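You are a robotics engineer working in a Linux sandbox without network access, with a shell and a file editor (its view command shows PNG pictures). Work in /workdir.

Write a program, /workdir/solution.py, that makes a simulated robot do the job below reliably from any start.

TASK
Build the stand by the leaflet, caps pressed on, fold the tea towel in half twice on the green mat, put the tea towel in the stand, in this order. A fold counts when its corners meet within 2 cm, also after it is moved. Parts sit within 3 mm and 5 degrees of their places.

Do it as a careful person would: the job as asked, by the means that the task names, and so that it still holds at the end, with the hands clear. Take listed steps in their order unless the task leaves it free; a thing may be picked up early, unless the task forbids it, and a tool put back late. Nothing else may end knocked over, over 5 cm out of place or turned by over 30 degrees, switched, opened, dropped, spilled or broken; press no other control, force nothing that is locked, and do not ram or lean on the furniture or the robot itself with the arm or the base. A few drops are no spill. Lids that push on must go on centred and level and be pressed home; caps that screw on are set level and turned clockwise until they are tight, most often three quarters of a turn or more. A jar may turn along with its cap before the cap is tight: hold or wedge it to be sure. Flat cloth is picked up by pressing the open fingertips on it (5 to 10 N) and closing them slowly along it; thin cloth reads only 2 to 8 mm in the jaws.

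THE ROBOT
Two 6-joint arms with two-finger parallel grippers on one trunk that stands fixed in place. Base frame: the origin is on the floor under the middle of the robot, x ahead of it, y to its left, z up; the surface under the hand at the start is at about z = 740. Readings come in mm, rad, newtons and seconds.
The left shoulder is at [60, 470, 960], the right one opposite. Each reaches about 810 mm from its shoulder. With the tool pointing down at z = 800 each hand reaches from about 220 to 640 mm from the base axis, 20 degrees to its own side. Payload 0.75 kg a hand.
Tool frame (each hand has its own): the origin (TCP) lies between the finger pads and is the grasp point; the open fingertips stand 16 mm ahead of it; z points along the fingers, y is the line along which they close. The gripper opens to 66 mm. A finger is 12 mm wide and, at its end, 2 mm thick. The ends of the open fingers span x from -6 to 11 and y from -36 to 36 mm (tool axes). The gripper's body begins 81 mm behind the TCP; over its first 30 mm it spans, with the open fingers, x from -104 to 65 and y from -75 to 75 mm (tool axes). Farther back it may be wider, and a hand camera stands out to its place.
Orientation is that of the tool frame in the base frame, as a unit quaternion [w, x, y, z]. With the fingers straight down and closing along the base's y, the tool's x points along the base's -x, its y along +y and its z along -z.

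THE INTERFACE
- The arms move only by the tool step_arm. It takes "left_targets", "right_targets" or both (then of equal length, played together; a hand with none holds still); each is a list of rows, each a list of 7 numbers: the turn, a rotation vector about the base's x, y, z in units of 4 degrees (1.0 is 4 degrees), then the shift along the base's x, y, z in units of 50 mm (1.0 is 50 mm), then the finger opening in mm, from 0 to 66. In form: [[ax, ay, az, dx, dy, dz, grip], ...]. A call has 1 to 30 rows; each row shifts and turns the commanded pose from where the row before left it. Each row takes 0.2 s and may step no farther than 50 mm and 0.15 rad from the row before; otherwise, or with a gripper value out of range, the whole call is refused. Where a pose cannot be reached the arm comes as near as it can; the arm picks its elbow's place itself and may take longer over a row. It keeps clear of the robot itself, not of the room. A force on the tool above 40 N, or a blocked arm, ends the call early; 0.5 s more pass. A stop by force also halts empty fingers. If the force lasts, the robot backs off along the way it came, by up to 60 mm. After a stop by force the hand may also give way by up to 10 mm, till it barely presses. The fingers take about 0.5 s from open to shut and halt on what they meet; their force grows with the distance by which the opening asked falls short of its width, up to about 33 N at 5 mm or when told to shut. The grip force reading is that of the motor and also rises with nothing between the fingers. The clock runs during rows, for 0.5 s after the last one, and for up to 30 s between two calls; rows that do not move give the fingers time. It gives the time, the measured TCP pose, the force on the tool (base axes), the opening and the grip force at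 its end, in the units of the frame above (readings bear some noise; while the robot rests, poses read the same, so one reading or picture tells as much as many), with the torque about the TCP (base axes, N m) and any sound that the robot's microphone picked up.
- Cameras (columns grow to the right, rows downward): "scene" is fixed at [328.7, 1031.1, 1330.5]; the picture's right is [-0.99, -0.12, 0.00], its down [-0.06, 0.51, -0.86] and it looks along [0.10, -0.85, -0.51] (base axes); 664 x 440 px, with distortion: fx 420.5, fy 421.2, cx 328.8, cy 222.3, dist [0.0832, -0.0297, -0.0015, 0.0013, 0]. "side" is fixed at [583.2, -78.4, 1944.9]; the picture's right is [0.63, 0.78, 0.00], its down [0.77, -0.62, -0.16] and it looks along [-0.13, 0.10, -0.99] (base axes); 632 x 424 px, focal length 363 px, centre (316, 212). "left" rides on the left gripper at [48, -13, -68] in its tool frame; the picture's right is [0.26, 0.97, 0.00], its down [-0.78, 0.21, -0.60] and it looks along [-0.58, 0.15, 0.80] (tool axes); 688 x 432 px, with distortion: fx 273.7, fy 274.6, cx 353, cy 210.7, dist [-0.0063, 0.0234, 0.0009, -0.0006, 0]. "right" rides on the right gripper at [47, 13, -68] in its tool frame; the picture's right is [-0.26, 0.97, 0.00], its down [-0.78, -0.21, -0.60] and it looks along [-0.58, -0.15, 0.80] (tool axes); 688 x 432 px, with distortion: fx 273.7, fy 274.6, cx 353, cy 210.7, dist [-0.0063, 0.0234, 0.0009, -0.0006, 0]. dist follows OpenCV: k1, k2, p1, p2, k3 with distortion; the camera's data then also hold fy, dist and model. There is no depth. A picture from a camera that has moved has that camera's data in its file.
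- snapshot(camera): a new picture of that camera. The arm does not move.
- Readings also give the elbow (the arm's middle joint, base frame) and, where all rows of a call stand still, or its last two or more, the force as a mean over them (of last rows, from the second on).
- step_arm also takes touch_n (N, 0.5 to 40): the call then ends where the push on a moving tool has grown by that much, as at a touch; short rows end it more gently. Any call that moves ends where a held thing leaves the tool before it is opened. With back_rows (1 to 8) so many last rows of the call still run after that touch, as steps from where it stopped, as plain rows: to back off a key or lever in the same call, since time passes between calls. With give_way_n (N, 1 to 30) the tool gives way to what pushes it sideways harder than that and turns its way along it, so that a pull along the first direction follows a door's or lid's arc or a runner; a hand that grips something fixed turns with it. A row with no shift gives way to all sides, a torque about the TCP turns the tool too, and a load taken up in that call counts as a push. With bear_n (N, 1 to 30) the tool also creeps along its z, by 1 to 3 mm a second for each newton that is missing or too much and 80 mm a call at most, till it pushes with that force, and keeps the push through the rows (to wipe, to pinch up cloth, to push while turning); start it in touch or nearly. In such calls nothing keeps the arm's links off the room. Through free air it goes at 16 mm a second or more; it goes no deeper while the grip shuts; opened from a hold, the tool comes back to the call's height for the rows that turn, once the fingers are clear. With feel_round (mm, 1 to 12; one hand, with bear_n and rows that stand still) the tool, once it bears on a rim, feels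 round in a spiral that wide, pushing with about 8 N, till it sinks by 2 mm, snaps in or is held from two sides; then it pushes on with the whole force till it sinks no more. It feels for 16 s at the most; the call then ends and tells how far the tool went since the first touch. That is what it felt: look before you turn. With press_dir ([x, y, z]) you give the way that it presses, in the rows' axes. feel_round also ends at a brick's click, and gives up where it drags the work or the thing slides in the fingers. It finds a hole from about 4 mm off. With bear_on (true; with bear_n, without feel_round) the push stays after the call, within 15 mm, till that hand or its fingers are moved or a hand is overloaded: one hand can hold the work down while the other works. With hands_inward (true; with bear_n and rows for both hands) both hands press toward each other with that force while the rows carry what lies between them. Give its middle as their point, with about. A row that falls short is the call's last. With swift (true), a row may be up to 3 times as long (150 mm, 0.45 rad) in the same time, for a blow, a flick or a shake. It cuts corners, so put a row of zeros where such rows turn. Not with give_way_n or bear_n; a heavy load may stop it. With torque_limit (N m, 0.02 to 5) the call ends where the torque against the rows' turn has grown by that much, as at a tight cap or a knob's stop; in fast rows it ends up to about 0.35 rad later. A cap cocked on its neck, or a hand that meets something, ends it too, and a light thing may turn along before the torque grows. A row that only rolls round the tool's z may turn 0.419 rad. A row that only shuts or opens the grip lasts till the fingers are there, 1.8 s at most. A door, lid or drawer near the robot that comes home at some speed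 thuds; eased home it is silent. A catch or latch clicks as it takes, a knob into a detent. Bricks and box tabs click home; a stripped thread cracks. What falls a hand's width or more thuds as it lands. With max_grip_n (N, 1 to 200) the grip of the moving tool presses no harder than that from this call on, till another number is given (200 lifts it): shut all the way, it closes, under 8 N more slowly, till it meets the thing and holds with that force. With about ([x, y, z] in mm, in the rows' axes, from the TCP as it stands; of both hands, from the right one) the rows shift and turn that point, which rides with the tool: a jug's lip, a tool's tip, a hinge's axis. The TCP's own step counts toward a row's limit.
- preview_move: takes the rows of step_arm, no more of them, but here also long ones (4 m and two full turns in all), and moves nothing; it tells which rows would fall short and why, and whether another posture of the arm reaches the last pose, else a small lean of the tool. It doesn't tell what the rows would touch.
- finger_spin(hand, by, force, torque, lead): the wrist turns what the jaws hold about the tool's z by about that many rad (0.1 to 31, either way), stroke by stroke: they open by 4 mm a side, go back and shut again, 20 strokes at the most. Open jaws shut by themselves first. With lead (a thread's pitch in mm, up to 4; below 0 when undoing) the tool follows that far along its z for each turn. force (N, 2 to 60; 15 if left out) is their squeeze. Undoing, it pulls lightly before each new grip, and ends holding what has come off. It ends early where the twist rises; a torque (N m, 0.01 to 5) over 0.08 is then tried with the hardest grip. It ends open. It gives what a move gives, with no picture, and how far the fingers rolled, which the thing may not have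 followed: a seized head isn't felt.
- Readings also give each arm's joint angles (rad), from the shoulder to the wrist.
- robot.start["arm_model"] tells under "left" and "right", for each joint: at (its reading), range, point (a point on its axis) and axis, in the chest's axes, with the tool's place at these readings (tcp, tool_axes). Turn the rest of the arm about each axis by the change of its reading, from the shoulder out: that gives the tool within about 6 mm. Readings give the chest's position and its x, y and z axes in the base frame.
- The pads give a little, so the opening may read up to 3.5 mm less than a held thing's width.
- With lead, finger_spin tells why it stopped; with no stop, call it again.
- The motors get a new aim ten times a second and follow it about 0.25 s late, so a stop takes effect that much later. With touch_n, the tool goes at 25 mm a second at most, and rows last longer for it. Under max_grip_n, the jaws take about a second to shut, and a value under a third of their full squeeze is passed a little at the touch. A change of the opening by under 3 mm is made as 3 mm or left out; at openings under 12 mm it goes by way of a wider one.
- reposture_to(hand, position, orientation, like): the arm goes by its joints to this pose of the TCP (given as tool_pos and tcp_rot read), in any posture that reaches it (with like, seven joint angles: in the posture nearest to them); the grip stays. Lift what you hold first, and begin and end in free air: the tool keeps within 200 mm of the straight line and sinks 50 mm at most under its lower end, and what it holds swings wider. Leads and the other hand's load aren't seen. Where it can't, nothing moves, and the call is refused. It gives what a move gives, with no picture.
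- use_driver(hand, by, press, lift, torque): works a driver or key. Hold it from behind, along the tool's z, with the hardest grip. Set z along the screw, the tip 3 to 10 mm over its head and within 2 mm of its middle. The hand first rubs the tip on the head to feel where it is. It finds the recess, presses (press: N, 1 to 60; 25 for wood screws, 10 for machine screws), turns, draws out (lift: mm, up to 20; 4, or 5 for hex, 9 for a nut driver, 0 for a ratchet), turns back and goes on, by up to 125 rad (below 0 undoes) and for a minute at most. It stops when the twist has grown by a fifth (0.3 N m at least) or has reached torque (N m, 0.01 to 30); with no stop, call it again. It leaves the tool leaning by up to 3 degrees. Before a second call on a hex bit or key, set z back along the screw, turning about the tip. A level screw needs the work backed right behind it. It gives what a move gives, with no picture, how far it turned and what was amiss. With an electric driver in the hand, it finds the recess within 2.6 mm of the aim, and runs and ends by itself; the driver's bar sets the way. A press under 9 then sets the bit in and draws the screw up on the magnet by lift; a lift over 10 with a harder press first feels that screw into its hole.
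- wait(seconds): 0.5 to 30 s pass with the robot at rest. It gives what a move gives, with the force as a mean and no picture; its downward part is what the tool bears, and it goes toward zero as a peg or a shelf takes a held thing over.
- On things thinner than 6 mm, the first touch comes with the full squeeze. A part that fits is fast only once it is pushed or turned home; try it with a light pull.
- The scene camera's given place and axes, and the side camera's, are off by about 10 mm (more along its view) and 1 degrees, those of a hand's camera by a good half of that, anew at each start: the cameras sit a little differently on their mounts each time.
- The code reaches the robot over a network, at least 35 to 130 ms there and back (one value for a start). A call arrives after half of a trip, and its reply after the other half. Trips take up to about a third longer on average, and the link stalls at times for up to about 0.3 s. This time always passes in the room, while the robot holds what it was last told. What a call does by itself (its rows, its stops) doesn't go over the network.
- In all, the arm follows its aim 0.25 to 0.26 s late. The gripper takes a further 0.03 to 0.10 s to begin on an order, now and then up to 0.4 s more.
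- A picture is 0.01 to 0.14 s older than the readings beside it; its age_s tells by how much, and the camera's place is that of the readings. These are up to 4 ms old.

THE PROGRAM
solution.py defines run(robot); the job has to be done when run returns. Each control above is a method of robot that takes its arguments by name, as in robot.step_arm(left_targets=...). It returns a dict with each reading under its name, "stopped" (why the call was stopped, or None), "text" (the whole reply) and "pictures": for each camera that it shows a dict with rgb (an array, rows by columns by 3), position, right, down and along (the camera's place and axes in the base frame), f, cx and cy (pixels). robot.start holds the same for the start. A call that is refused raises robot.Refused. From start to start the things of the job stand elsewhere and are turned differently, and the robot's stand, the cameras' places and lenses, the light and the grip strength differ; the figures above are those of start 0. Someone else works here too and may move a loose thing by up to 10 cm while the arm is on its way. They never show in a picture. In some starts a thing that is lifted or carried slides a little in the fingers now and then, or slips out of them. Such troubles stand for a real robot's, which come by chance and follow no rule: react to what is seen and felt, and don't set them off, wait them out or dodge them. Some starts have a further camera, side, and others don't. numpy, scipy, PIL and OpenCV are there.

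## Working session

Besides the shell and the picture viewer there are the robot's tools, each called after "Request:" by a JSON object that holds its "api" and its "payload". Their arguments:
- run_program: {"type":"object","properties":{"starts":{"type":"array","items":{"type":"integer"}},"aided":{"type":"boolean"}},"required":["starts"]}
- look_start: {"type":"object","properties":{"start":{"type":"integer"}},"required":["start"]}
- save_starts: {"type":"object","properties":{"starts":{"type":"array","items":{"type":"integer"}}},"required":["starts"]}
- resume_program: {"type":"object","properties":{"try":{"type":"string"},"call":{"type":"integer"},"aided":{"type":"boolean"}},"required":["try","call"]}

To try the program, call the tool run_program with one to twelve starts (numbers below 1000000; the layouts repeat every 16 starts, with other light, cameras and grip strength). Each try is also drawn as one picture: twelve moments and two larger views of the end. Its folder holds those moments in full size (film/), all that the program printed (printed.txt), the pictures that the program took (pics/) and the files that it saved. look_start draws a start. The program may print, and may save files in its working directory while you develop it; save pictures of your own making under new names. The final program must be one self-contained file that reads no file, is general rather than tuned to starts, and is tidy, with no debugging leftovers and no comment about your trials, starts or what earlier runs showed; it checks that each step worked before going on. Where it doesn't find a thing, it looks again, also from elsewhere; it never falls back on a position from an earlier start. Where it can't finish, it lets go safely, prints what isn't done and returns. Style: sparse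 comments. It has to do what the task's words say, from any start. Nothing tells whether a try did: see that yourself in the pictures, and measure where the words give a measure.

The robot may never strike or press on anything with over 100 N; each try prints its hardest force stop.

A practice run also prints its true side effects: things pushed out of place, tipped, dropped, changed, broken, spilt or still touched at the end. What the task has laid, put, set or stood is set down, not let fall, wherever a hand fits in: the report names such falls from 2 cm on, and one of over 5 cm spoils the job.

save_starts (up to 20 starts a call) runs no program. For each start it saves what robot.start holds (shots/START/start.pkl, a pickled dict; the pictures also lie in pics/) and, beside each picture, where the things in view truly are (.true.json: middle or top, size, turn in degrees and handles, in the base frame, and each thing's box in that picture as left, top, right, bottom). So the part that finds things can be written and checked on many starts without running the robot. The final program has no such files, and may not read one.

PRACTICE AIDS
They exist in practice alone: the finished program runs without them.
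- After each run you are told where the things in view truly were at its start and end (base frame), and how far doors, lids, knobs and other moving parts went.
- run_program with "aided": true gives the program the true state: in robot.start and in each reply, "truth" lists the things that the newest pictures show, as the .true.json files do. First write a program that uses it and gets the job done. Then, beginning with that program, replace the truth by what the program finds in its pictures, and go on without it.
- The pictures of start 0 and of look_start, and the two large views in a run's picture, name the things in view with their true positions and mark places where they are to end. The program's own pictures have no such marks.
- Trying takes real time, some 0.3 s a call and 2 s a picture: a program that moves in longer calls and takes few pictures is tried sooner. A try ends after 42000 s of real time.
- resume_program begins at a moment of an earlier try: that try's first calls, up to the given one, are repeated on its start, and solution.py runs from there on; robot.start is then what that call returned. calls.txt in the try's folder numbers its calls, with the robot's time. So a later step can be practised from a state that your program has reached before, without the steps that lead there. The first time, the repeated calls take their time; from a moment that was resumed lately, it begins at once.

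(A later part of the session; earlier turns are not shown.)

```bash
cd /workdir && grep -a -n -E "SLATS|TAKE|HELD|PECK|SEAT|TROUBLE|STOP|SLID|CHECKPOINT|BAR" runs/156_start313/log.txt | awk '!/BAR tipped/ || $(NF-1)>0.42' | cut -c1-170 | sed -n 20,60p; cat src/e_find.py | sed -n 1,175p
```

```text
229:BAR tipped long slat [ 342.89 -426.27  747.07] -78.3 1.7 1
241:BAR tipped long slat [ 340.74 -417.8   746.66] -77.75 1.7 1
242:TAKE right tipped long slat 0.0 [-1.2   8.67 22.3 ] [-0.  0.]
243:TROUBLE 356 the right hand missed a tipped long slat | add fetch_and_mount pass_slat hand_over take
262:SLATS l(410,414,750)0.95 s(594,416,750)0.95 s(509,421,750)0.95 s(637,413,750)0.92 s(751,356,741)0.91 l(464,383,749)0.91 l(320,-2,738)0.68 l(318,394,739)0.52 [547.22 3
274:BAR tipped long slat [ 341.2  -427.18  748.26] -78.45 1.66 1
286:BAR tipped long slat [ 339.2  -417.83  745.76] -77.67 1.71 1
289:TAKE right tipped long slat 0.0 [ 1.46  8.91 23.14] [-0.  0.]
290:   STOP stopped in row 1 (right hand): the force on the tool passed its limit at 44 N (the readings are from after the stop); the commanded pose is now the measured o
291:TROUBLE 421 the right hand missed a tipped long slat | add fetch_and_mount pass_slat hand_over take
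310:SLATS s(509,421,750)0.95 s(594,416,750)0.95 l(410,415,749)0.94 l(335,391,750)0.93 s(637,413,750)0.91 s(751,356,742)0.91 l(464,383,749)0.90 l(319,-3,738)0.68 [547.33 3
322:BAR tipped long slat [ 339.52 -426.7   748.28] -78.38 1.63 1
334:BAR tipped long slat [ 338.15 -418.51  746.2 ] -77.71 1.66 1
335:TAKE right tipped long slat 0.0 [-0.43  8.95 22.74] [-0.  0.]
336:TROUBLE 481 the right hand missed a tipped long slat | add fetch_and_mount pass_slat hand_over take
355:SLATS s(508,421,750)0.95 s(594,416,749)0.94 l(410,415,749)0.93 s(751,356,741)0.92 l(464,383,749)0.92 s(637,413,749)0.91 l(319,-3,738)0.69 l(336,405,751)0.58 [547.15 3
367:BAR tipped long slat [ 337.33 -425.62  748.25] -78.0 1.71 1
379:BAR tipped long slat [ 336.87 -420.08  746.6 ] -77.66 1.66 1
380:TAKE right tipped long slat 0.0 [-0.76 -0.65 16.83] [-0.  0.]
381:TROUBLE 542 the right hand missed a tipped long slat | add fetch_and_mount pass_slat hand_over take
400:SLATS l(410,414,750)0.96 s(594,416,750)0.96 s(509,421,749)0.95 s(751,356,741)0.91 s(637,413,750)0.91 l(464,383,750)0.91 l(319,-3,739)0.69 l(318,393,739)0.51 [547.36 3
436:BAR tipped long slat [ 335.69 -425.44  749.05] -78.07 1.61 1
437:TAKE right tipped long slat 0.0 [-0.25 -0.94 18.71] [-0.  0.]
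438:TROUBLE 612 the right hand missed a tipped long slat | add fetch_and_mount pass_slat hand_over take
457:SLATS s(508,421,750)0.96 s(594,416,750)0.95 s(637,413,750)0.93 s(751,356,741)0.91 l(410,415,750)0.85 l(319,-3,738)0.63 l(464,397,750)0.50 l(316,375,741)0.32 [546.69 3
469:BAR tipped long slat [ 336.81 -427.64  747.46] -78.36 1.7 1
481:BAR tipped long slat [ 334.77 -419.66  747.06] -77.81 1.65 1
482:TAKE right tipped long slat 0.0 [-1.64  8.07 21.69] [-0.  0.]
483:TROUBLE 673 the right hand missed a tipped long slat | add fetch_and_mount pass_slat hand_over take


# ---------------------------------------------------------------- the parts and how they are found

SLAT_WIDTH, SLAT_HEIGHT, HOLE, HOLE_INSET = 18.0, 11.0, 4.85, 10.0
BASE, TRAY = TABLE + 12.0, TABLE + 9.0
DOWEL_X, DOWEL_Y, DOWEL, RED_TOP, WOOD_TOP = 130.0, 100.0, 3.95, 55.0, 67.0
CAP_HEIGHT, SIGN_TOP, SIGN_GRIP, SLATS_TOP = 19.0, 53.0, 31.0, 44.0
MAT, TOWEL, STRIP, FOLDED = np.array([[170.0, 240.0], [140.0, 200.0], [70.0, 200.0], [70.0, 100.0]])
BAND = 35.5
HALF_TURN = frame(axes=rz(np.pi))


class Bar:
    """A kind of slat, or the same on its edge. Its frame lies in the middle of its underside, with x along it."""

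    def __init__(self, name, colour, length, sign=(), tipped=False):
        self.name, self.colour, self.length, self.tipped = name, colour, length, tipped
        width, self.height = (SLAT_HEIGHT, SLAT_WIDTH) if tipped else (SLAT_WIDTH, SLAT_HEIGHT)
        self.span = length - 2 * HOLE_INSET
        self.block = np.array([[-length / 2, -width / 2, 0], [length / 2, width / 2, self.height]])
        self.holes = np.array([[side * self.span / 2, 0, self.height] for side in (-1, 1)])
        self.shape = Shape([self.block, *sign], rings=[] if tipped else [(*hole, HOLE) for hole in self.holes])


LONG, SHORT = Bar('long slat', WOOD, 280.0), Bar('short slat', TEAL, 220.0)
TIPPED = {bar: Bar('tipped ' + bar.name, bar.colour, bar.length, tipped=True) for bar in (LONG, SHORT)}
BOARD = Bar('price board', DARK, 220.0, [[[-80, -3.8, SLAT_HEIGHT], [80, 3.8, SIGN_TOP]]])
FALLEN = Bar('fallen price board', DARK, 220.0, [[[-80, 5.5, 2], [80, SIGN_TOP - 5.5, 9]]], tipped=True)


def discs(*profile):
    return np.concatenate([ring(0, 0, z, radius, np.arange(28) * np.pi / 14)[0] for z, radius in profile])


# The cap's frame lies in its middle, with z toward its head; the stub's lies in the top of a red dowel.
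CAP = [discs((-9.5, 11), (4, 11)), discs((4, 11), (6.5, 12), (8.5, 11.3), (9.5, 9.3))]
STUB = [discs((SLATS_TOP - RED_TOP, DOWEL), (-1, DOWEL), (0, DOWEL - 0.8))]


def stand_shape(blocks=(), screens=()):
    """The stand's frame lies in the middle of the base's top, with x toward the wooden dowels."""
    rods = [(x, y, 0, WOOD_TOP if x > 0 else RED_TOP, DOWEL) for x in (-DOWEL_X, DOWEL_X) for y in (-DOWEL_Y, DOWEL_Y)]
    return Shape([[[-143, -113, -12], [143, 113, 0]], *blocks], rods, screens=screens)


def share_of(colour, points, shots):
    """Which share of the points has that colour, going by the pictures that see them."""
    seen = np.array([shot.colour_at(points) for shot in shots])
    return (seen == colour).sum(0).sum(-1) / np.maximum((seen > 0).sum(0).sum(-1), 1)


def best_rectangle(chart, merits, half_x, half_y, band, step):
    """The level pose (height zero) of the rectangle with the most merit just inside it and the least just outside.

    Also gives the share of its outline that the merits bear out.
    """
    reach = int((np.hypot(half_x, half_y) + band) / chart.cell)
    x, y = np.meshgrid(*[np.arange(-reach, reach + 1) * chart.cell] * 2)
    peaks = []
    for turn in rad(np.arange(-90, 90, step)):
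        c, s = np.cos(turn), np.sin(turn)
        out = np.maximum(np.abs(c * x + s * y) - half_x, np.abs(c * y - s * x) - half_y)
        mask = (-np.clip(2 * out / chart.cell, -1, 1) * (np.abs(out) < band)).astype(np.float32)
        merit = cv2.filter2D(merits.astype(np.float32), -1, mask, borderType=cv2.BORDER_CONSTANT) / np.abs(mask).sum()
        peaks.append((merit.max(), turn, chart.place(np.unravel_index(merit.argmax(), merit.shape)[::-1])))
    share, turn, spot = max(peaks, key=lambda peak: peak[0])
    return frame(at_height(spot, 0), rz(turn)), share


def find_holes(shot, chart, z):
    """Dark spots in wood or teal: (colour, place)."""
    holes, turns = [], np.arange(8) * np.pi / 4
    green = lookup(shot.smooth[..., 1] * shot.clear, chart.pixels(shot, z))
    around = np.sort([np.roll(green, (6.8 / chart.cell * toward(turn)[:2]).round().astype(int), (1, 0))
                      for turn in turns], axis=0)
    depth = cv2.GaussianBlur(green, (0, 0), 2.2 / chart.cell) / (around[1:4].mean(0) + 1)
    lowest = (depth == cv2.erode(depth, np.ones((11, 11)))) & (depth < 0.9) & (around[0] > 0)
    for spot in chart.place(np.argwhere(lowest)[:, ::-1]):
        rim = shot.colour_at(ring(*spot, z, 7.0, turns)[0])
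        if shot.colour_at([[*spot, z]])[0] not in (UNSEEN, RED):
            holes += [(colour, at_height(spot, z)) for colour in (WOOD, TEAL) if (rim == colour).sum() >= 5]
    return holes


def slat_guesses(shot, bar, holes):
    """Poses in which the bar might lie, going by two of the holes, or by one and the edges that run from it."""
    eye, line = shot.camera[:3, 3], np.linspace(12, bar.span - 40, 30)[:, None]
    for first, second in itertools.combinations(holes, 2):
        scale = bar.span / norm(second - first)
        middle = eye + scale * ((first + second) / 2 - eye) - SLAT_HEIGHT * UP
        if -8 < middle[2] - TABLE < 35 and share_of(bar.colour, first + line * unit(second - first), [shot]) > 0.6:
            yield frame(middle, rz(bearing(second - first)))
    axes = np.array([rz(turn) for turn in rad(np.arange(0, 360, 0.5))])
    for spot in holes:
        lanes = [spot + line * axes[:, None, :, 0] + side * axes[:, None, :, 1] for side in (-13, -5, 5, 13)]
        shades = [lookup(shot.smooth * shot.clear[..., None], shot.project(lane)) for lane in lanes]
        seen = np.min(shades, axis=(0, 3)) > 0
        steps = [np.minimum(norm(a - b, axis=2) / (norm(a + b, axis=2) + 1), 0.08) for a, b in (shades[:2], shades[2:])]
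        filled = np.minimum(share_of(bar.colour, lanes[1], [shot]), share_of(bar.colour, lanes[2], [shot]))
        best = (filled + (seen * sum(steps)).sum(1) / (seen.sum(1) + 3)).argmax()
        for level in (TABLE, TRAY) if filled[best] > 0.7 else ():
            hole = eye + (spot - eye) * (level + SLAT_HEIGHT - eye[2]) / (spot[2] - eye[2])
            yield frame(hole + bar.span / 2 * axes[best, :, 0] - SLAT_HEIGHT * UP, axes[best])


def find_slats(shots, low, high):
    """The slats that lie flat in a region: (bar, pose, merit), best first. One end may be covered."""
    chart, found = Chart(low, high, 1.0), []
    every = {shot: find_holes(shot, chart, TRAY + 7) for shot in shots}
    marks = {shot: shot.project([spot for _, spot in holes]) for shot, holes in every.items() if holes}
    for shot, holes in every.items():
        for bar in (LONG, SHORT):
            spine, spread = np.linspace(*bar.holes, 30), np.array([2, 2, 2, 0.1, 0.5, 1])
            for guess in slat_guesses(shot, bar, [spot for colour, spot in holes if colour == bar.colour]):
                pose, support = fit(bar.shape, guess, [shot], spread)
                if support > 0.5 and len(shots) > 1:
                    pose, support = fit(bar.shape, pose, shots, spread)
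                colours = np.array([other.colour_at(apply(pose, spine)) for other in shots])
                if support > 0.5 and (colours == bar.colour).any(0).sum() > 10:
                    matched = sum(any(norm(pixels - other.project(hole), axis=1).min() < 4 for other, pixels in marks.items())
                                  for hole in apply(pose, bar.holes))
                    found.append((bar, pose, support * np.sqrt(np.mean(colours.any(0))) * (0.6 + 0.2 * matched)))
    return distinct(found)


def tipped_guesses(shot, bar):
    """Where a tipped slat might be, going by straight lines with a strip of its colour and size beside them: (bar, pose, merit)."""
    eye, along = shot.camera[:3, 3], np.arange(-bar.length, bar.length, 2.0)
    lines = [cv2.createLineSegmentDetector().detect(shot.rgb[..., channel] * shot.clear)[0] for channel in (0, 2)]
    window = np.pad(np.pad(np.full(int(bar.span / 2), 2 / bar.span), 10), 10, constant_values=-0.04)
    for first, second in shot.on_plane(np.concatenate(lines), TRAY + 14).reshape(-1, 2, 3):
        if norm(second - first) < 70 or norm((first - eye)[:2]) > 400:
            continue
        line = frame((first + second) / 2, rz(bearing(second - first)))
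        line = line @ frame([0, np.sign(apply(inverse(line), eye)[1]) * SLAT_HEIGHT / 2, 0])
        _, aside, above = apply(inverse(line), eye)
        across = np.sign(aside) * np.array([-8.5, 0, 8.5, 8.5 + bar.height * abs(aside) / above])
        lanes = apply(line, np.stack(np.broadcast_arrays(along, across[:, None], 0), -1))
        shades, colours = lookup(shot.smooth, shot.project(lanes)), shot.colour_at(lanes[1])
        steps = norm(shades - shades[1], axis=2) / (norm(shades + shades[1], axis=2) + 1)
        merits = np.tanh(np.minimum(steps[0], steps[2:].max(0)) / 0.07) * (colours == bar.colour)
        merits = np.convolve(np.where(colours == UNSEEN, 0.5, merits), window, 'same')
        if merits.max() > 0.5:
            yield bar, line @ frame([along[merits.argmax()], 0, -bar.height]), 0.7 * merits.max()


def find_tipped(shot, bar, guess):
    """The tipped slat near guess, going by the holes that it shows to a slanted view, and its merit."""
    eye, holes, depths = shot.camera[:3, 3], [], []
    x, y = np.meshgrid(np.arange(-55, 55, 0.5), np.arange(-26, 26, 0.5))
    for end in (-1, 1):
        spots = apply(guess, np.stack([x + end * bar.span / 2, y, 0 * x + bar.height / 2], -1))
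        green = cv2.GaussianBlur(lookup(shot.smooth[..., 1], shot.project(spots)), (0, 0), 3)
        coloured = np.uint8(shot.colour_at(spots) == bar.colour)
        solid = green * coloured * cv2.dilate(cv2.erode(coloured, np.ones((9, 9))), np.ones((29, 29)))
        depth = 1 - (green[:, 15:-15] + 1) / (np.minimum(solid[:, 30:], solid[:, :-30]) + 1)
        holes.append(spots[:, 15:-15].reshape(-1, 3)[depth.argmax()])
        depths.append(depth.max())
    first, second = eye + (holes - eye) * bar.span / norm(holes[1] - holes[0])
    pose = frame((first + second) / 2, rz(bearing(second - first)))
    pose = pose @ frame([0, -4 * np.sign(apply(inverse(pose), eye)[1]), -bar.height / 2])
    say('   tipped', pose[:3, 3], np.array(depths))  #dev
    return pose, 3 * min(depths) * (-8 < pose[2, 3] - TABLE < 50)


def distinct(found):
    slats = []
    for bar, pose, merit in sorted(found, key=lambda slat: -slat[2]):
        if not any(lies_along(bar, pose, other, 14 if merit > 0.7 else 24) for _, other, _ in slats):
            slats.append((bar, pose, merit))
    return slats


def lies_along(bar, pose, other, within):
```

```bash
cd /workdir/dev && cat t137.py; python3 t137.py 142 143 144 147 148 149 156 2>&1 | cut -c1-150
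```

```text
import sys,glob,re,numpy as np,subprocess
out=subprocess.run(['python3','t103.py','jogged,stowed']+sys.argv[1:],capture_output=True,text=True).stdout.split('\n')
D={}
for l in out:
    p=re.findall(r's *(-?\d+) +(-?\d+) +(-?\d+) e *(-?\d+) +(-?\d+) +(-?\d+)',l)
    if len(p)==2: D[int(l[:3])]=np.array(p[1],int)-np.array(p[0],int)
rows=[]
for r in sys.argv[1:]:
  for f in sorted(glob.glob(f'../runs/{r}_*/log.txt')):
    s=int(f.split('start')[1].split('/')[0])
    if s not in D: continue
    L=open(f,errors='ignore').read().split('\n')
    c=[l for l in L if l.startswith('CLOSED')]; sc=[l for l in L if l.startswith('SCOOP3')]; ins=[l for l in L if l.startswith('INSIDE')][0]
    n=lambda l:[float(x) for x in re.findall(r'-?\d+\.?\d*',l[6:])]
    a,b,i=n(c[-1]),n(sc[-1]),n(ins)
    rows.append((D[s][1],f'{s} L{s%16:<2} d{D[s]} n{len(c)} share{a[4]:.2f} moved {a[5]:5.0f}{a[6]:5.0f} w{b[0]} tip{b[4]:5.1f}{b[5]:5.1f}{b[6]:5.1f} in {i[0]:4.0f}{i[1]:4.0f}{i[3]:4.0f}'))
for _,r in sorted(rows): print(r)
309 L5  d[ -7 -21 -11  -1  -2  -9] n1 share0.88 moved     6    1 w10.2 tip  0.5  2.2  1.4 in   15 -19  81
308 L4  d[ -7 -18 -19  -9  -2 -30] n1 share0.82 moved    -7    5 w12.5 tip  2.5 -1.2  1.1 in   20 -20  88
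245 L5  d[ -4 -17 -19  -6 -13 -19] n1 share0.86 moved     1   -2 w1.7 tip -0.7 -2.8 -0.8 in   19 -10  78
285 L13 d[ -6 -17 -16 -14 -16 -18] n1 share0.76 moved   -10   28 w1.7 tip  2.3 -2.9 -0.6 in   24  -3  81
299 L11 d[-11 -15 -14 -10  -9 -16] n1 share0.88 moved    -8   23 w4.3 tip  1.5 -3.3 -1.0 in   18  -5  76
246 L6  d[ -5 -13 -15  -9 -16 -21] n1 share0.75 moved    -4    0 w1.5 tip  5.3 -3.8 -1.6 in   22 -11  78
259 L3  d[ -6 -13 -12  -8  -8 -17] n1 share0.75 moved   -10   24 w1.6 tip  1.7 -2.9 -0.4 in   25 -11  81
264 L8  d[ -3 -13 -15  -4  -4 -10] n1 share0.77 moved    -2    2 w1.6 tip -0.0 -4.4 -2.0 in   20  -7  83
274 L2  d[ -3 -13 -13 -10 -17 -25] n1 share0.75 moved    -7   25 w3.1 tip -0.2 -0.2 -0.8 in   25  -7  78
281 L9  d[ -7 -13 -13  -8 -10 -18] n1 share0.54 moved    -5   31 w2.1 tip  0.7 -2.0 -0.3 in   23  -9  80
282 L10 d[ -4 -13  -6  -2  -4 -14] n4 share0.59 moved    -3    7 w3.5 tip  6.6 -4.2  1.2 in   29 -22  90
298 L10 d[ -8 -13 -13  -4  -7 -14] n1 share0.72 moved    -2    0 w1.9 tip -1.5 -2.8 -0.7 in   21 -13  80
318 L14 d[ -5 -13  -7 -20 -23 -34] n1 share0.76 moved    -8    3 w1.9 tip  1.8 -3.1 -1.3 in    9  -2  73
237 L13 d[ -6 -12 -10  -7 -10 -19] n1 share0.66 moved    -6    3 w1.7 tip -0.5 -1.8 -0.1 in   21  -9  77
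269 L13 d[ -8 -12  -8  -6  -1  -9] n1 share0.86 moved    -4   -6 w3.1 tip -1.6 -1.2  0.0 in   12  -6  78
238 L14 d[ -7 -11 -11  -3  -8 -10] n1 share0.79 moved    -6    2 w3.6 tip -0.0 -0.9 -0.2 in   22 -11  80
273 L1  d[-12 -11  -7  -5  -6 -11] n1 share0.67 moved    -1    1 w1.8 tip -0.4 -3.0 -1.1 in   18  -6  77
296 L8  d[ -5 -11  -7 -12  -8 -18] n1 share0.60 moved    -2    8 w2.1 tip -0.9 -1.2 -1.1 in   22  -2  80
301 L13 d[ -4 -11  -9 -10 -12 -22] n1 share0.74 moved    -4   -1 w1.7 tip -0.4 -4.0 -1.1 in   23 -11  79
244 L4  d[ -6 -10  -9  -4  -5 -15] n1 share0.73 moved   -13   28 w1.7 tip -1.0 -1.5 -0.8 in   19 -11  83
248 L8  d[-10 -10  -8 -10 -10 -13] n1 share0.69 moved     1    5 w1.8 tip -2.7  0.6 -1.0 in   23 -15  80
254 L14 d[-10 -10 -10 -11 -12 -14] n1 share0.69 moved    -3    7 w2.0 tip  1.3 -2.6 -1.0 in   18 -16  80
257 L1  d[ -3 -10  -7  -7 -12 -21] n1 share0.77 moved     2    3 w3.0 tip -2.2 -2.8 -1.9 in   21 -10  79
263 L7  d[ -7 -10  -9  -9  -5 -11] n1 share0.72 moved    -2    4 w2.2 tip -0.1 -1.4 -1.2 in   15 -12  75
278 L6  d[ -7 -10  -9  -4  -7 -13] n1 share0.62 moved    -6    7 w1.8 tip  0.7 -1.9 -1.5 in   20  -7  82
287 L15 d[ -8 -10  -8  -9  -9 -15] n1 share0.81 moved    -7   34 w1.6 tip -0.6 -1.7 -0.9 in   19  -5  77
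293 L5  d[ -8 -10  -9  -9 -13 -18] n1 share0.55 moved     1    6 w1.8 tip -0.2  0.8 -0.2 in   18  -1  72
302 L14 d[ -3 -10   1 -16 -19 -33] n1 share0.74 moved    -2    1 w2.6 tip  0.9 -1.2 -0.6 in   21 -17  86
314 L10 d[ -3 -10  -1 -10 -12 -33] n1 share0.82 moved    -2    0 w3.9 tip  1.3 -0.4  0.0 in   24 -16  86
243 L3  d[-5 -9  0 -4  1  3] n1 share0.69 moved   -19   32 w1.9 tip -0.6 -1.7 -0.5 in   13  25  90
252 L12 d[ -8  -9 -10  -9 -13 -18] n1 share0.84 moved    -5    1 w1.9 tip -3.8 -1.9 -1.8 in   21 -19  76
275 L3  d[ -3  -9  -7  -5 -10 -14] n1 share0.83 moved   -17   28 w4.6 tip  3.4 -2.3 -0.2 in   21  -5  77
279 L7  d[-10  -9  -7  -8 -10 -11] n1 share0.66 moved     0    7 w1.7 tip -1.1 -1.4 -1.6 in   17  -6  77
240 L0  d[-11  -8  -7  -8  -7  -8] n1 share0.59 moved   -10   28 w1.4 tip -4.0 -0.1 -2.4 in   17 -13  79
258 L2  d[-10  -8 -11  -5  -6 -12] n1 share0.71 moved     2    3 w1.7 tip  2.5 -3.0 -0.3 in   15  -8  77
247 L7  d[-10  -7  -2 -12 -14 -20] n1 share0.64 moved    -2    6 w2.8 tip -0.2 -0.3 -1.9 in   17 -16  78
251 L11 d[-11  -7  -7  -6  -5 -11] n1 share0.61 moved   -10   26 w2.0 tip  1.7 -2.6 -1.4 in   16 -18  72
276 L4  d[ -5  -7  -7  -2   0 -11] n1 share0.81 moved    -6   21 w4.0 tip  0.9 -1.5 -0.7 in   22  -8  88
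294 L6  d[ -8  -7 -17  -7  -5 -11] n1 share0.85 moved     4   -4 w3.8 tip -0.4 -1.3 -1.2 in   23  -6  84
317 L13 d[ -3  -7  -1 -18 -17 -29] n1 share0.70 moved     0    1 w6.6 tip  4.8 -1.8  0.3 in   27 -19  83
260 L4  d[ -8  -6   0  -9  -7 -14] n1 share0.64 moved    -7   22 w1.9 tip  5.5 -2.9  0.4 in   19  -8  80
271 L15 d[ -9  -6 -11 -11 -10 -16] n1 share0.84 moved    -2   30 w2.7 tip -1.4 -1.4 -1.0 in    8 -19  90
272 L0  d[ -3  -6  -3 -10 -17 -22] n1 share0.89 moved   -10   24 w8.0 tip -0.6 -3.0 -1.9 in   16  -4  75
291 L3  d[ -7  -6  -3  -9  -8 -14] n1 share0.70 moved   -17   32 w3.2 tip  0.3 -2.9 -0.8 in   19 -11  79
236 L12 d[-10  -5  -3  -9  -9 -10] n1 share0.82 moved     2    1 w1.8 tip  0.7 -2.9 -1.7 in   15 -15  79
277 L5  d[ -2  -5   3  -9  -8 -20] n3 share0.46 moved     5   24 w3.6 tip  4.6 -3.7  0.7 in   28  -9  80
283 L11 d[  1  -5  11 -14 -17 -16] n1 share0.83 moved   -12   26 w2.1 tip -2.3 -0.9 -0.8 in   18 -12  79
284 L12 d[ -1  -5   8  -7  -3 -12] n1 share0.73 moved     1    2 w1.8 tip -0.3 -3.0 -2.1 in   17  -7  82
290 L2  d[  2  -5   6 -14 -21 -27] n1 share0.84 moved    -6   24 w2.9 tip -1.1 -0.5 -0.7 in   22 -14  81
234 L10 d[-4 -4  4 -3 -3 -9] n1 share0.57 moved    -4    6 w1.0 tip -1.5 -3.3 -1.2 in   18  -3  69
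295 L7  d[ -2  -4   4  -9  -9 -17] n1 share0.89 moved    -0   -2 w1.5 tip  0.5 -3.0 -2.0 in   19  -1  76
307 L3  d[ -3  -4   1  -9  -6 -19] n1 share0.67 moved    -2    2 w3.6 tip  1.4 -0.1  2.1 in   22 -20  85
267 L11 d[ -5  -3  -3  -6  -6 -13] n1 share0.70 moved    -8   28 w2.4 tip  0.6 -2.3 -0.6 in   24  21  90
268 L12 d[-10  -3   2  -8  -8 -10] n1 share0.61 moved    -2    8 w1.2 tip -1.1 -2.6 -2.0 in   20  -7  84
297 L9  d[ -3  -2  -1  -5   1 -13] n1 share0.52 moved     4   24 w1.5 tip  0.4 -1.6  0.0 in   18  -4  78
305 L1  d[  0  -2   9  -8  -8 -18] n1 share0.66 moved     0    6 w1.7 tip  0.2 -3.8 -0.8 in   18  -6  77
249 L9  d[ -6  -1   1  -9 -10 -17] n1 share0.58 moved     8   -4 w2.4 tip  0.2 -2.4 -0.7 in   15  -3  77
255 L15 d[-7 -1  3 -6 -7 -8] n1 share0.59 moved    -4   30 w1.6 tip  1.0 -1.2  0.0 in   10  -9  83
262 L6  d[  0  -1  -5  -7 -16 -18] n1 share0.82 moved   -17    2 w1.7 tip -1.4 -2.1 -1.8 in   16   2  74
270 L14 d[-2 -1  0 -5 -5 -7] n1 share0.62 moved     0    3 w2.8 tip -1.1 -0.1 -0.8 in   24  -2  77
235 L11 d[ -1   0   8  -6 -10  -9] n1 share0.75 moved    -9   25 w4.2 tip  2.7 -3.9 -0.1 in   18   6  70
286 L14 d[ -7   0   3 -10 -11 -18] n1 share0.67 moved     1    3 w1.9 tip -2.6 -0.7 -1.1 in   19 -10  80
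265 L9  d[-9  2  2 -5 -1 -4] n2 share0.51 moved    -0   31 w1.8 tip  1.4 -3.8  0.0 in   18 -16  86
292 L4  d[  2   2  13 -14  -9 -13] n1 share0.55 moved   -13   34 w2.9 tip -1.1 -1.5 -1.0 in   13 -14  82
288 L0  d[ -4   3   3 -10 -11 -13] n1 share0.56 moved   -10   32 w1.8 tip -3.1 -1.2 -2.5 in   14 -10  79
250 L10 d[ -3   4   1  -9  -8 -11] n1 share0.69 moved     5   -2 w1.9 tip -3.6  0.2 -1.1 in   18  -7  80
253 L13 d[ -3   4   6 -17 -13 -17] n1 share0.68 moved     3   -1 w3.2 tip -0.5 -2.6 -1.5 in   15  -3  75
266 L10 d[ -5   4   6 -12 -10 -15] n1 share0.62 moved    -5   28 w1.8 tip -0.5 -2.8  0.1 in   18  -6  81
256 L0  d[-4  6  6 -8 -7 -8] n1 share0.62 moved    -7   24 w1.8 tip -3.2 -1.8 -2.8 in   13 -10  79
304 L0  d[ -3   7  10 -12  -8 -13] n1 share0.50 moved   -17   37 w1.6 tip -5.2 -0.6 -2.2 in   16 -10  76
303 L15 d[ -8  12  14 -12  -8  -9] n1 share0.57 moved    -6   33 w2.2 tip -0.8 -1.8 -0.2 in   16  -6  73
```

```bash
cd /workdir/dev && cat t134.py; python3 t134.py 156 2>&1 | cut -c1-170 | grep -E "^(308|314)" | head -70
```

```text
# per OPEN measurement: measured vs true layer offsets
import re,sys,glob,numpy as np
for r in sys.argv[1:]:
  for d in sorted(glob.glob(f'/workdir/runs/{r}*')):
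    L=open(d+'/log.txt',errors='ignore').read().split('\n'); f=lambda v:','.join(f'{x:.0f}' for x in v)
    far=max([0]+[k for k,m in enumerate(L) if m.startswith('FAR [')])
    out='';last=None
    for i,l in enumerate(L):
        if not l.startswith('OPEN') or i<far or not L[i+1].startswith('PEEK'): continue
        ang=np.radians(float(l.split(']')[1].split()[0])); sh=float(l.split()[-1]); le=float(l.split()[-3])
        c=np.array(eval(L[i+1].split()[3]),float)[[0,3,2,1]]; q=c[1:]-c[0]
        e=-q[:,0]*np.sin(ang)+q[:,1]*np.cos(ang); s=q[:,0]*np.cos(ang)+q[:,1]*np.sin(ang)
        w=max(np.linalg.norm(a-b) for a in c for b in c)
        out+=(' ||' if last and l[5]!=last else '')+f' [{sh:.0f}/{le:.0f} e{f(e)} w{w:.0f}]'; last=l[5]
    print(d[-3:],out)
308  [24/8 e-3,0,-23 w25] [10/5 e-2,5,-2 w11] [4/7 e-2,9,4 w12] || [30/18 e-11,7,-26 w34] [30/1 e-11,6,-28 w35] [16/0 e-11,6,-10 w19] [18/3 e-11,7,-15 w23] [16/1 e-4,14,-
314  [22/7 e-0,-6,-25 w27] [14/6 e7,11,-2 w14] [4/9 e8,13,6 w16] || [24/1 e-2,2,-25 w29] [18/0 e-2,9,-12 w22] [18/1 e-2,9,-12 w23] [18/0 e-1,16,-4 w21] [18/0 e0,17,-5 w23
```

```bash
cd /workdir && sed -n '/^class ClothView/,$p' src/e_find.py; cat dev/t103.py
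```

```text
class ClothView:
    """Tells cloth from what it lies on in some pictures. Poses of cloth are level."""

    level, region = CLOTH, ((150, -480), (780, 460))

    def __init__(self, shots, mat):
        self.shots, self.mat = shots, mat

    def merits(self, chart):
        colours = chart.colours(self.shots, self.level)
        cloth = np.isin(colours, (PALE, RED)) | on_mat(chart, self.mat, 6) & np.isin(colours, (WOOD, DARK))
        return np.select([cloth, colours == UNSEEN], [1, 0], -1).astype(np.float32)

    def whole(self, half, ahead=0.0):
        """The rectangle of cloth with these half sizes, x pointing roughly ahead, and how well it fits."""
        chart = Chart(*self.region, 3.0)
        pose, share = best_rectangle(chart, self.merits(chart), *half, 24, 2.0)
        return raised(pose if pose[:3, 0] @ toward(ahead) > 0 else pose @ HALF_TURN, self.level), share

    def corner(self, guess, side, legs, reach, turns=12):
        """The corner near guess, where the edge that x points out of meets the one on the given side, and how clear it is.

        legs are the lengths of the two edges to go by.
        """
        size = max(legs) + 1.5 * reach + 10
        chart, peaks = Chart(guess[:2, 3] - size, guess[:2, 3] + size, 1.0), []
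        merits = self.merits(chart)
        x, y = np.meshgrid(*[np.arange(-leg - reach - 6, reach + 7) for leg in legs[::-1]], indexing='ij')
        spots, near = np.stack([x + 0.5, side * (y + 0.5), 0 * x], -1), np.maximum(np.abs(x), np.abs(y)) <= reach
        for turn in rad(np.arange(-turns, turns + 1, 1.5)):
            pose = guess @ frame(axes=rz(turn))
            seen = lookup(merits, chart.cells(apply(pose, spots - [0.5, side * 0.5, 0])), cv2.INTER_NEAREST)
            shares = []
            for axis, leg in enumerate(legs):
                steps = np.mean([(np.roll(seen, k, axis) > 0) & (np.roll(seen, -1 - k, axis) < 0) for k in range(5)], axis=0)
                total = np.cumsum(steps, 1 - axis)
                shares.append((total - np.roll(total, leg, 1 - axis)) / leg)
            merit = np.sqrt(np.maximum(shares[0] * shares[1], 0)) * near
            peaks.append((merit.max(), pose @ frame(spots.reshape(-1, 3)[merit.argmax()])))
        share, pose = max(peaks, key=lambda peak: peak[0])
        return pose, share

    def covered(self, corner, side):
        """For what length each edge of a corner, first the one that x points out of, borders on neither mat nor table."""
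        chart, along = Chart(corner[:2, 3] - 100, corner[:2, 3] + 100, 1.0), np.arange(-80.0, 12)
        edges = [[[12, side * y, 0] for y in along], [[x, side * 12, 0] for x in along]]
        colours = lookup(chart.colours(self.shots, CLOTH), chart.cells(apply(corner, edges)), cv2.INTER_NEAREST)
        return np.isin(colours, (DARK, PALE)).sum(1)

    def shortfall(self, corner):
        """Where along the y of a corner the pile ends, and how far its top layer, told by the red band, stops short of that."""
        along, found = np.arange(-95.0, 30), []
        for inset in (14, 24, 34):
            spots = apply(corner, np.stack(np.broadcast_arrays(np.arange(-3.0, 4)[:, None] - inset, along, 3.0), -1))
            colours = self.shots[0].colour_at(spots)
            band = np.flatnonzero(np.convolve((colours == RED).mean(0), np.ones(8), 'valid') > 6.8)
            if len(band):
                cloth = band[0] + np.flatnonzero(np.isin(colours[:, band[0]:], (PALE, RED, WOOD)).mean(0) > 0.5)
                end = along[cloth[np.argmax(np.r_[np.diff(cloth), 99] > 8)]]
                found.append((end, end - along[band[0]] - BAND))
        return max(found, key=lambda pair: pair[1]) if found else (0, np.inf)

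    def ledge(self, corner):
        """How far the top layer, told by its shadow, stops short of the pile's edge along the x of a corner."""
        shot, across, found = self.shots[0], np.arange(-60, 25, 0.5), []
        spots = apply(corner, np.stack(np.broadcast_arrays(across, -np.arange(4.0, 24)[:, None], 3.0), -1))
        shade = cv2.GaussianBlur(np.log(lookup(shot.smooth[..., 2], shot.project(spots)) + 20), (0, 0), sigmaX=0.8, sigmaY=1.5)
        lengthwise, crosswise = np.abs(np.gradient(shade, 1.0, 0.5))
        colours = shot.colour_at(spots)
        edges = (crosswise > 0.035 + 0.7 * cv2.dilate(lengthwise, np.ones((3, 1)))) & (cv2.erode(colours, np.ones((7, 7))) != UNSEEN)
        for edge, cloth in zip(edges, np.isin(colours, (PALE, RED, WOOD))):
            if edge.any() and cloth.any():
                found.append(across[cloth][np.argmax(np.r_[np.diff(across[cloth]), 99] > 4)] - across[edge.argmax()])
        return np.median(found or [0])


class StandView(ClothView):
    """Cloth in the stand, whose floor is pale too, but greyer."""

    level = BASE + 1.0

    def __init__(self, shots, mat, stand):
        super().__init__(shots, mat)
        self.region = stand[:2, 3] - 210, stand[:2, 3] + 210
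        for shot in shots:
            _, green, blue = (np.log(cv2.GaussianBlur(channel, (0, 0), 1)) for channel in shot.tinted())
            floor = shot.cover([list(itertools.product((-118, 0, 118), (-88, 88), [0]))], stand) > 0
            dim = np.percentile(green, 97) - green
            grey = (shot.colours == PALE) & (green - blue < np.maximum(0.085, 0.073 + 0.06 * dim))
            grey &= (dim > 0.03) & (shot.smooth[..., 1] < 240)
            shot.colours[grey | ~floor & np.isin(shot.colours, (WOOD, DARK))] = GREEN
# all stages for a run: RUNS ; prints per peek tag list
import re,sys,glob,numpy as np
tags=sys.argv[1].split(',')
for r in sys.argv[2:]:
  for d in sorted(glob.glob(f'/workdir/runs/{r}*')):
    L=open(d+'/log.txt').read().split('\n'); out=d.split('/')[-1][9:]; f=lambda v:''.join(f'{x:4.0f}' for x in v)
    A=[(i,np.radians(float(l.split(']')[1].split()[0]))) for i,l in enumerate(L) if re.match(r'(OPEN left|INSIDE|CLOSED) \[',l) and not (l.startswith('OPEN') and i<max([0]+[k for k,m in enumerate(L) if m.startswith('FAR [')]))]
    n=0
    for tag in tags:
        P=[(i,l) for i,l in enumerate(L) if re.match(rf'PEEK \d+ {tag} ',l)]
        if not P: out+=' |'; continue
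        i,l=P[-1]; c=np.array(eval(l.split()[3]),float); n+=1
        if tag in('laid1','end'): out+=f" |L{f((c[3]-c[0])[:2])} R{f((c[2]-c[1])[:2])}"; continue
        a=min(A,key=lambda p:abs(p[0]-i))[1] if A else 0
        q=c[[0,3,2,1]]; w=max((np.linalg.norm(q[i]-q[j]),i+1,j+1) for i in range(4) for j in range(i)); q=(q-q[0])[1:]
        s=q[:,0]*np.cos(a)+q[:,1]*np.sin(a); e=-q[:,0]*np.sin(a)+q[:,1]*np.cos(a)
        out+=f" |s{f(s)} e{f(e)} z{q[2,2]:2.0f} w{w[0]:2.0f}:{w[1]}{w[2]}"
    if n: print(out)
```

```bash
cd /workdir/dev && python3 t134.py 156 | grep -E "^(308|314)" | sed 's/.*||//' | cut -c1-900; python3 t103.py done,jogged,stowed,final 144 147 148 149 | cut -c1-200
```

```text
 [30/18 e-11,7,-26 w34] [30/1 e-11,6,-28 w35] [16/0 e-11,6,-10 w19] [18/3 e-11,7,-15 w23] [16/1 e-4,14,-4 w20] [20/6 e-6,13,-10 w24] [18/2 e-5,15,-4 w22] [18/4 e-6,16,-7 w23] [18/1 e-6,15,-4 w22] [18/2 e-5,16,-5 w24] [18/2 e-5,18,-2 w23] [18/4 e-5,19,-3 w25] [18/2 e-4,18,-1 w22] [18/5 e-4,20,-2 w25] [18/3 e-5,17,-4 w24] [18/5 e-4,19,-2 w24] [18/4 e-4,19,2 w23]
 [24/1 e-2,2,-25 w29] [18/0 e-2,9,-12 w22] [18/1 e-2,9,-12 w23] [18/0 e-1,16,-4 w21] [18/0 e0,17,-5 w23] [18/0 e0,19,-2 w23] [16/1 e0,19,-3 w23] [16/0 e0,18,-1 w22] [16/0 e0,18,-2 w23] [14/0 e0,18,-0 w22] [16/1 e0,19,-0 w23] [16/0 e0,20,1 w25] [14/0 e-0,21,1 w24] [14/1 e-0,18,0 w22] [14/0 e-0,19,2 w22] [14/1 e-0,19,1 w23] [10/1 e-1,25,9 w27] [10/0 e-0,28,12 w29]
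258 |s   2  11  -8 e  -1  -6 -10 z 9 w19:43 |s   1  10  -0 e  -0  -3  -8 z12 w14:41 |s  -9   2 -11 e  -5  -9 -20 z13 w26:41 |s  -6   4  -8 e  -4  -4  -5 z10 w14:43
259 |s   3   3  -7 e  -7  -5 -31 z19 w37:41 |s   4   3  -2 e  -3   1  -7 z11 w13:41 |s  -2 -10 -14 e -11  -7 -24 z11 w30:41 |s   2  -7 -10 e  -8  -3 -10 z11 w18:41
260 |s   0   9   0 e  -2   1 -21 z12 w24:41 |s  -1   7  -1 e  -1   6  -2 z 6 w11:43 |s  -9   1  -1 e -10  -1 -16 z 9 w18:41 |s  -8   2   0 e -10   1  -4 z13 w15:32
261 |s   8  18   2 e  -4 -11 -26 z 8 w27:41 | | |
262 |s  -1   5 -13 e  -2  -1 -26 z24 w38:41 |s  -6   3   6 e   5  20   6 z12 w21:31 |s  -6   2   1 e  -2   4 -12 z13 w18:41 |s  -7   1   4 e  -4   8  -5 z14 w19:32
263 |s  -2   5 -13 e  -4 -11 -16 z 7 w21:41 |s  -0   6  -0 e  -4  -6  -8 z10 w13:41 |s  -7  -4  -9 e -13 -11 -19 z10 w23:41 |s  -5  -2  -7 e -13  -8  -9 z13 w17:41
264 |s   3  11  -3 e  -2 -11 -19 z11 w22:41 |s   3  12   2 e  -1  -4  -8 z11 w14:41 |s  -0  -1 -13 e  -5  -8 -18 z11 w25:41 |s  -0  10   6 e  -2  -2  -9 z13 w17:41
265 |s  -1  -0  -0 e  -3 -10 -29 z10 w31:41 |s  -2  -2  -1 e  -2   1  -9 z10 w13:41 |s -11   0   1 e  -7  -0 -13 z10 w17:41 |s -10  -0   0 e  -1   2   1 z10 w13:42
266 |s   4  11   4 e  -7  -7 -25 z11 w28:41 |s   3  10   4 e   0   7   3 z 9 w13:31 |s  -2  14  10 e -12  -3 -12 z10 w18:32 |s  -4  12   9 e -12   0  -4 z11 w20:32
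267 |s   5   7  -0 e  -5  -4 -25 z11 w27:41 |s   2   3  -2 e  -1   4  -8 z 9 w14:43 |s  -3   0  -5 e  -7  -2 -21 z10 w24:41 |s  -2   1  -2 e  -5   1  -6 z10 w12:41
268 |s   1   7  -3 e  -2 -10 -21 z11 w24:41 |s   3   9  -1 e  -2  -4  -7 z12 w14:41 |s  -7   6   1 e -10 -12 -17 z12 w21:41 |s  -6   9   2 e  -7  -8  -8 z11 w15:32
269 |s  10  15   5 e  -0  -2 -23 z10 w25:41 |s   9  15   7 e   2  11   5 z12 w20:31 |s   1   3  -1 e  -4  10  -4 z12 w17:43 |s   1   3   1 e  -5  11   7 z 9 w16:32
270 |s   3   7  -7 e  -2  -3 -20 z10 w23:41 |s   1   6   4 e  -2  -1  -7 z 9 w12:41 |s  -1   5   4 e  -7  -6 -14 z11 w18:41 |s  -0   7   3 e  -6  -3  -3 z11 w12:41
271 |s   4  15   7 e  -2  -8 -25 z 9 w27:41 |s   3  15   7 e   8   9  -0 z11 w18:31 |s  -6   9  -4 e  -3  -1 -16 z10 w20:43 |s -10  -2   1 e  -7   5  -9 z28 w34:32
272 |s   6  12   3 e  -1  -7 -28 z10 w30:41 |s   3   8  -0 e   6  29  20 z15 w30:31 |s  -0   2  -3 e  -4  12  -2 z15 w19:43 |s  -0   1  -5 e  -5  13  11 z 9 w18:32
273 |s  -2   9   5 e  -6 -15 -28 z 8 w30:41 |s  -0  11   5 e  -4  -6 -11 z11 w17:41 |s -12  -0  -2 e  -9 -12 -22 z10 w24:41 |s -12   1  -1 e  -8  -7 -10 z12 w16:41
274 |s   5   8   1 e  -2 -12 -29 z 9 w31:41 |s  -3   1  -2 e   5   9  -1 z12 w13:42 |s  -6 -12 -15 e  -5  -8 -26 z11 w32:41 |s  -3  -2  -2 e   0  -1  -8 z12 w15:41
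275 |s   1   3  -3 e  -4  -2 -26 z 9 w28:41 |s   0  -0  -3 e  -2   3  -9 z11 w15:41 |s  -3  -9 -10 e  -7  -7 -23 z13 w28:41 |s  -1  -4  -7 e  -4  -2  -8 z13 w17:41
276 |s  10  17   4 e  -5  -5 -22 z12 w26:41 |s  10  19  18 e  -4  -2 -10 z 9 w22:41 |s   5  12  11 e  -6  -2 -21 z11 w26:41 |s   5  11   8 e  -7  -3 -10 z18 w22:41
277 |s   2  10   4 e  -5 -17 -30 z 8 w31:41 |s   4  12   5 e  -2 -10 -13 z 8 w16:31 |s   2   7   8 e -11 -18 -33 z 6 w35:41 |s   2   9   9 e -10 -17 -34 z 6 w36:41
278 |s  -1   9   1 e  -4  -3 -23 z12 w26:41 |s  -2   6   1 e  -1   3  -7 z 8 w12:43 |s  -9  -4  -8 e  -5  -4 -20 z 9 w24:41 |s  -6  -3  -6 e  -5  -1  -9 z12 w16:41
279 |s   4  13  -6 e  -4 -17 -20 z 8 w22:41 |s   4  15   2 e  -1  -8  -8 z 7 w17:31 |s  -6   6  -5 e  -9 -18 -19 z 8 w21:41 |s  -4   9  -2 e  -9 -11 -13 z12 w18:41
281 |s   2  -1 -16 e  -2 -12 -34 z20 w43:41 |s   1   7   5 e  -0  -0  -7 z12 w15:41 |s  -6  -6  -8 e  -8 -10 -25 z11 w28:41 |s  -4  -3  -4 e  -3  -3 -11 z12 w17:41
282 |s   1   6  -3 e  -4 -10 -27 z 9 w29:41 |s  -1   4  -4 e  -3  -3  -9 z 8 w13:41 |s  -5  -9 -10 e  -5  -7 -23 z 7 w26:41 |s  -2  -6  -6 e  -3  -2  -7 z 9 w13:41
283 |s   1   5  -3 e  -3  -4 -29 z 8 w30:41 |s  -2   1  -3 e   2   8  -7 z 5 w16:43 |s  -1  -4   8 e -12  -9 -23 z 7 w25:41 |s  -4   0   6 e  -7  -2 -12 z10 w16:41
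284 |s   1   7  -1 e  -4 -11 -26 z10 w28:41 |s   3  10   4 e  -2  -4  -6 z10 w12:41 |s   2   5  12 e  -9  -7 -18 z11 w24:41 |s  -4  -0  -5 e  -4  -5  -8 z10 w14:41
285 |s   4   4   2 e  -3 -10 -30 z10 w32:41 |s   1   1  -0 e   9   8  -3 z12 w16:42 |s  -5 -16 -16 e  -5  -8 -21 z13 w30:41 |s  -4  -9  -8 e  -3  -4 -11 z11 w17:41
286 |s  -0   6   0 e  -4 -13 -30 z 8 w31:41 |s  -5   2  -3 e   6   8   3 z11 w12:41 |s -12   2   0 e  -4  -3 -15 z11 w19:42 |s -12   3   1 e  -5  -2  -7 z11 w16:42
287 |s   8  14   5 e  -3  -7 -21 z 9 w23:41 |s   9  16   7 e   0   0  -6 z10 w16:31 |s   1   6  -1 e  -9  -9 -21 z11 w24:41 |s   2   6   1 e  -4  -3  -7 z 6 w 9:41
288 |s   4   8   0 e   1  -3 -26 z 9 w28:42 |s   3   9  -3 e   5  22  19 z 9 w23:31 |s  -1  12  -0 e  -5  11   6 z 8 w21:32 |s  -2  11  -1 e  -5  10   6 z 8 w21:32
290 |s   4   7   2 e  -0 -12 -31 z10 w33:41 |s  -1   3   1 e   3   4  -5 z11 w12:42 |s   1  -2   7 e -11 -17 -32 z11 w34:41 |s  -5  -6  -7 e  -1  -2 -10 z11 w16:41
291 |s   2   3  -0 e  -5  -9 -25 z12 w28:41 |s   1   2  -1 e  -2  -1  -7 z12 w14:41 |s  -6  -4  -4 e -11  -9 -21 z13 w25:41 |s  -4  -2  -4 e  -8  -6  -7 z12 w15:41
292 |s   3   3   2 e  -1  -3 -27 z10 w29:41 |s  -1  -1  -3 e   2  14   8 z10 w15:31 |s   1   1  10 e -12   5  -5 z 9 w18:32 |s  -8   3   3 e  -8   5  -2 z11 w18:32
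293 |s   4  10   4 e  -4 -15 -32 z 9 w33:41 |s   6  13  11 e  -1  -4  -9 z12 w19:41 |s  -2   3   2 e -10 -17 -27 z13 w30:41 |s  -2   4   3 e  -4  -7 -12 z10 w16:41
294 |s   6  12  -3 e  -1   1 -13 z 7 w21:43 |s   5  10  10 e  -0   3  -2 z 8 w13:41 |s  -3   3  -7 e  -7  -2 -13 z10 w18:41 |s  -1   4  -4 e  -6  -1  -7 z11 w14:41
295 |s   3   8  -4 e  -4 -10 -26 z 9 w28:41 |s   2   7  -4 e   3   3  -4 z13 w15:43 |s  -0   3  -0 e  -6  -6 -21 z-1 w21:41 |s  -2   3  -2 e  -5  -7 -13 z12 w18:41
296 |s   1  11   3 e  -3 -13 -22 z10 w24:41 |s   3  12   5 e  -2  -5  -7 z11 w14:41 |s  -2   1  -2 e -14 -13 -25 z13 w28:41 |s  -2   0  -3 e -12  -6 -10 z13 w16:41
297 |s   4   9 -10 e  -2 -12 -22 z12 w27:41 |s   3   8   4 e   2  -3  -1 z 7 w 9:31 |s   0   6   3 e  -3  -2 -14 z 9 w17:41 |s  -1   6   5 e  -4  -2  -9 z10 w14:41
298 |s   3   6  -0 e  -6 -10 -29 z 8 w30:41 |s   2   1   1 e  -1   4  -2 z 8 w 8:41 |s  -6 -12 -12 e  -5  -3 -16 z 9 w22:41 |s  -3  -3  -4 e  -4  -3 -10 z 9 w14:41
299 |s  11  15   8 e  -1  -6 -36 z11 w38:41 |s   6  10   2 e   3   4  -9 z11 w16:43 |s  -5  -5 -12 e  -7  -5 -25 z12 w30:41 |s  -2  -1   3 e  -2   4  -6 z11 w13:41
301 |s   3   7   1 e  -4  -6 -28 z 9 w29:41 |s  -3   3   0 e   6  10   0 z11 w13:43 |s  -7  -8  -9 e  -4  -2 -22 z12 w27:41 |s  -0  -3  -1 e  -4  -1  -9 z10 w13:41
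302 |s   1   6  -1 e  -5 -10 -34 z 9 w35:41 |s   0   1  -7 e   5  13   7 z 8 w14:31 |s  -3  -9  -6 e -11  -6 -26 z10 w29:41 |s  -6  -4  -5 e  -3   5  -7 z12 w15:41
303 |s  -0   4 -12 e  -3  -7 -17 z 8 w22:41 |s  -0   4   2 e  -2  -0  -6 z10 w12:41 |s  -8  16  16 e -14  -8 -15 z 9 w25:42 |s  -8  15  15 e  -8   1  -1 z11 w26:42
304 |s   1   3  -1 e  -4  -4 -22 z 7 w23:41 |s  -0   3   1 e  -1   4  -3 z11 w11:41 |s  -3  10  11 e -13  -4 -16 z10 w22:41 |s  -2  12  12 e -10   1  -4 z 9 w18:32
305 |s   4   9   4 e  -2 -13 -27 z 8 w29:41 |s   3   7   3 e  -0  -2  -7 z11 w14:41 |s   3   5  12 e  -8 -10 -25 z12 w30:41 |s   0   0  -2 e  -5  -6 -15 z11 w19:41
```

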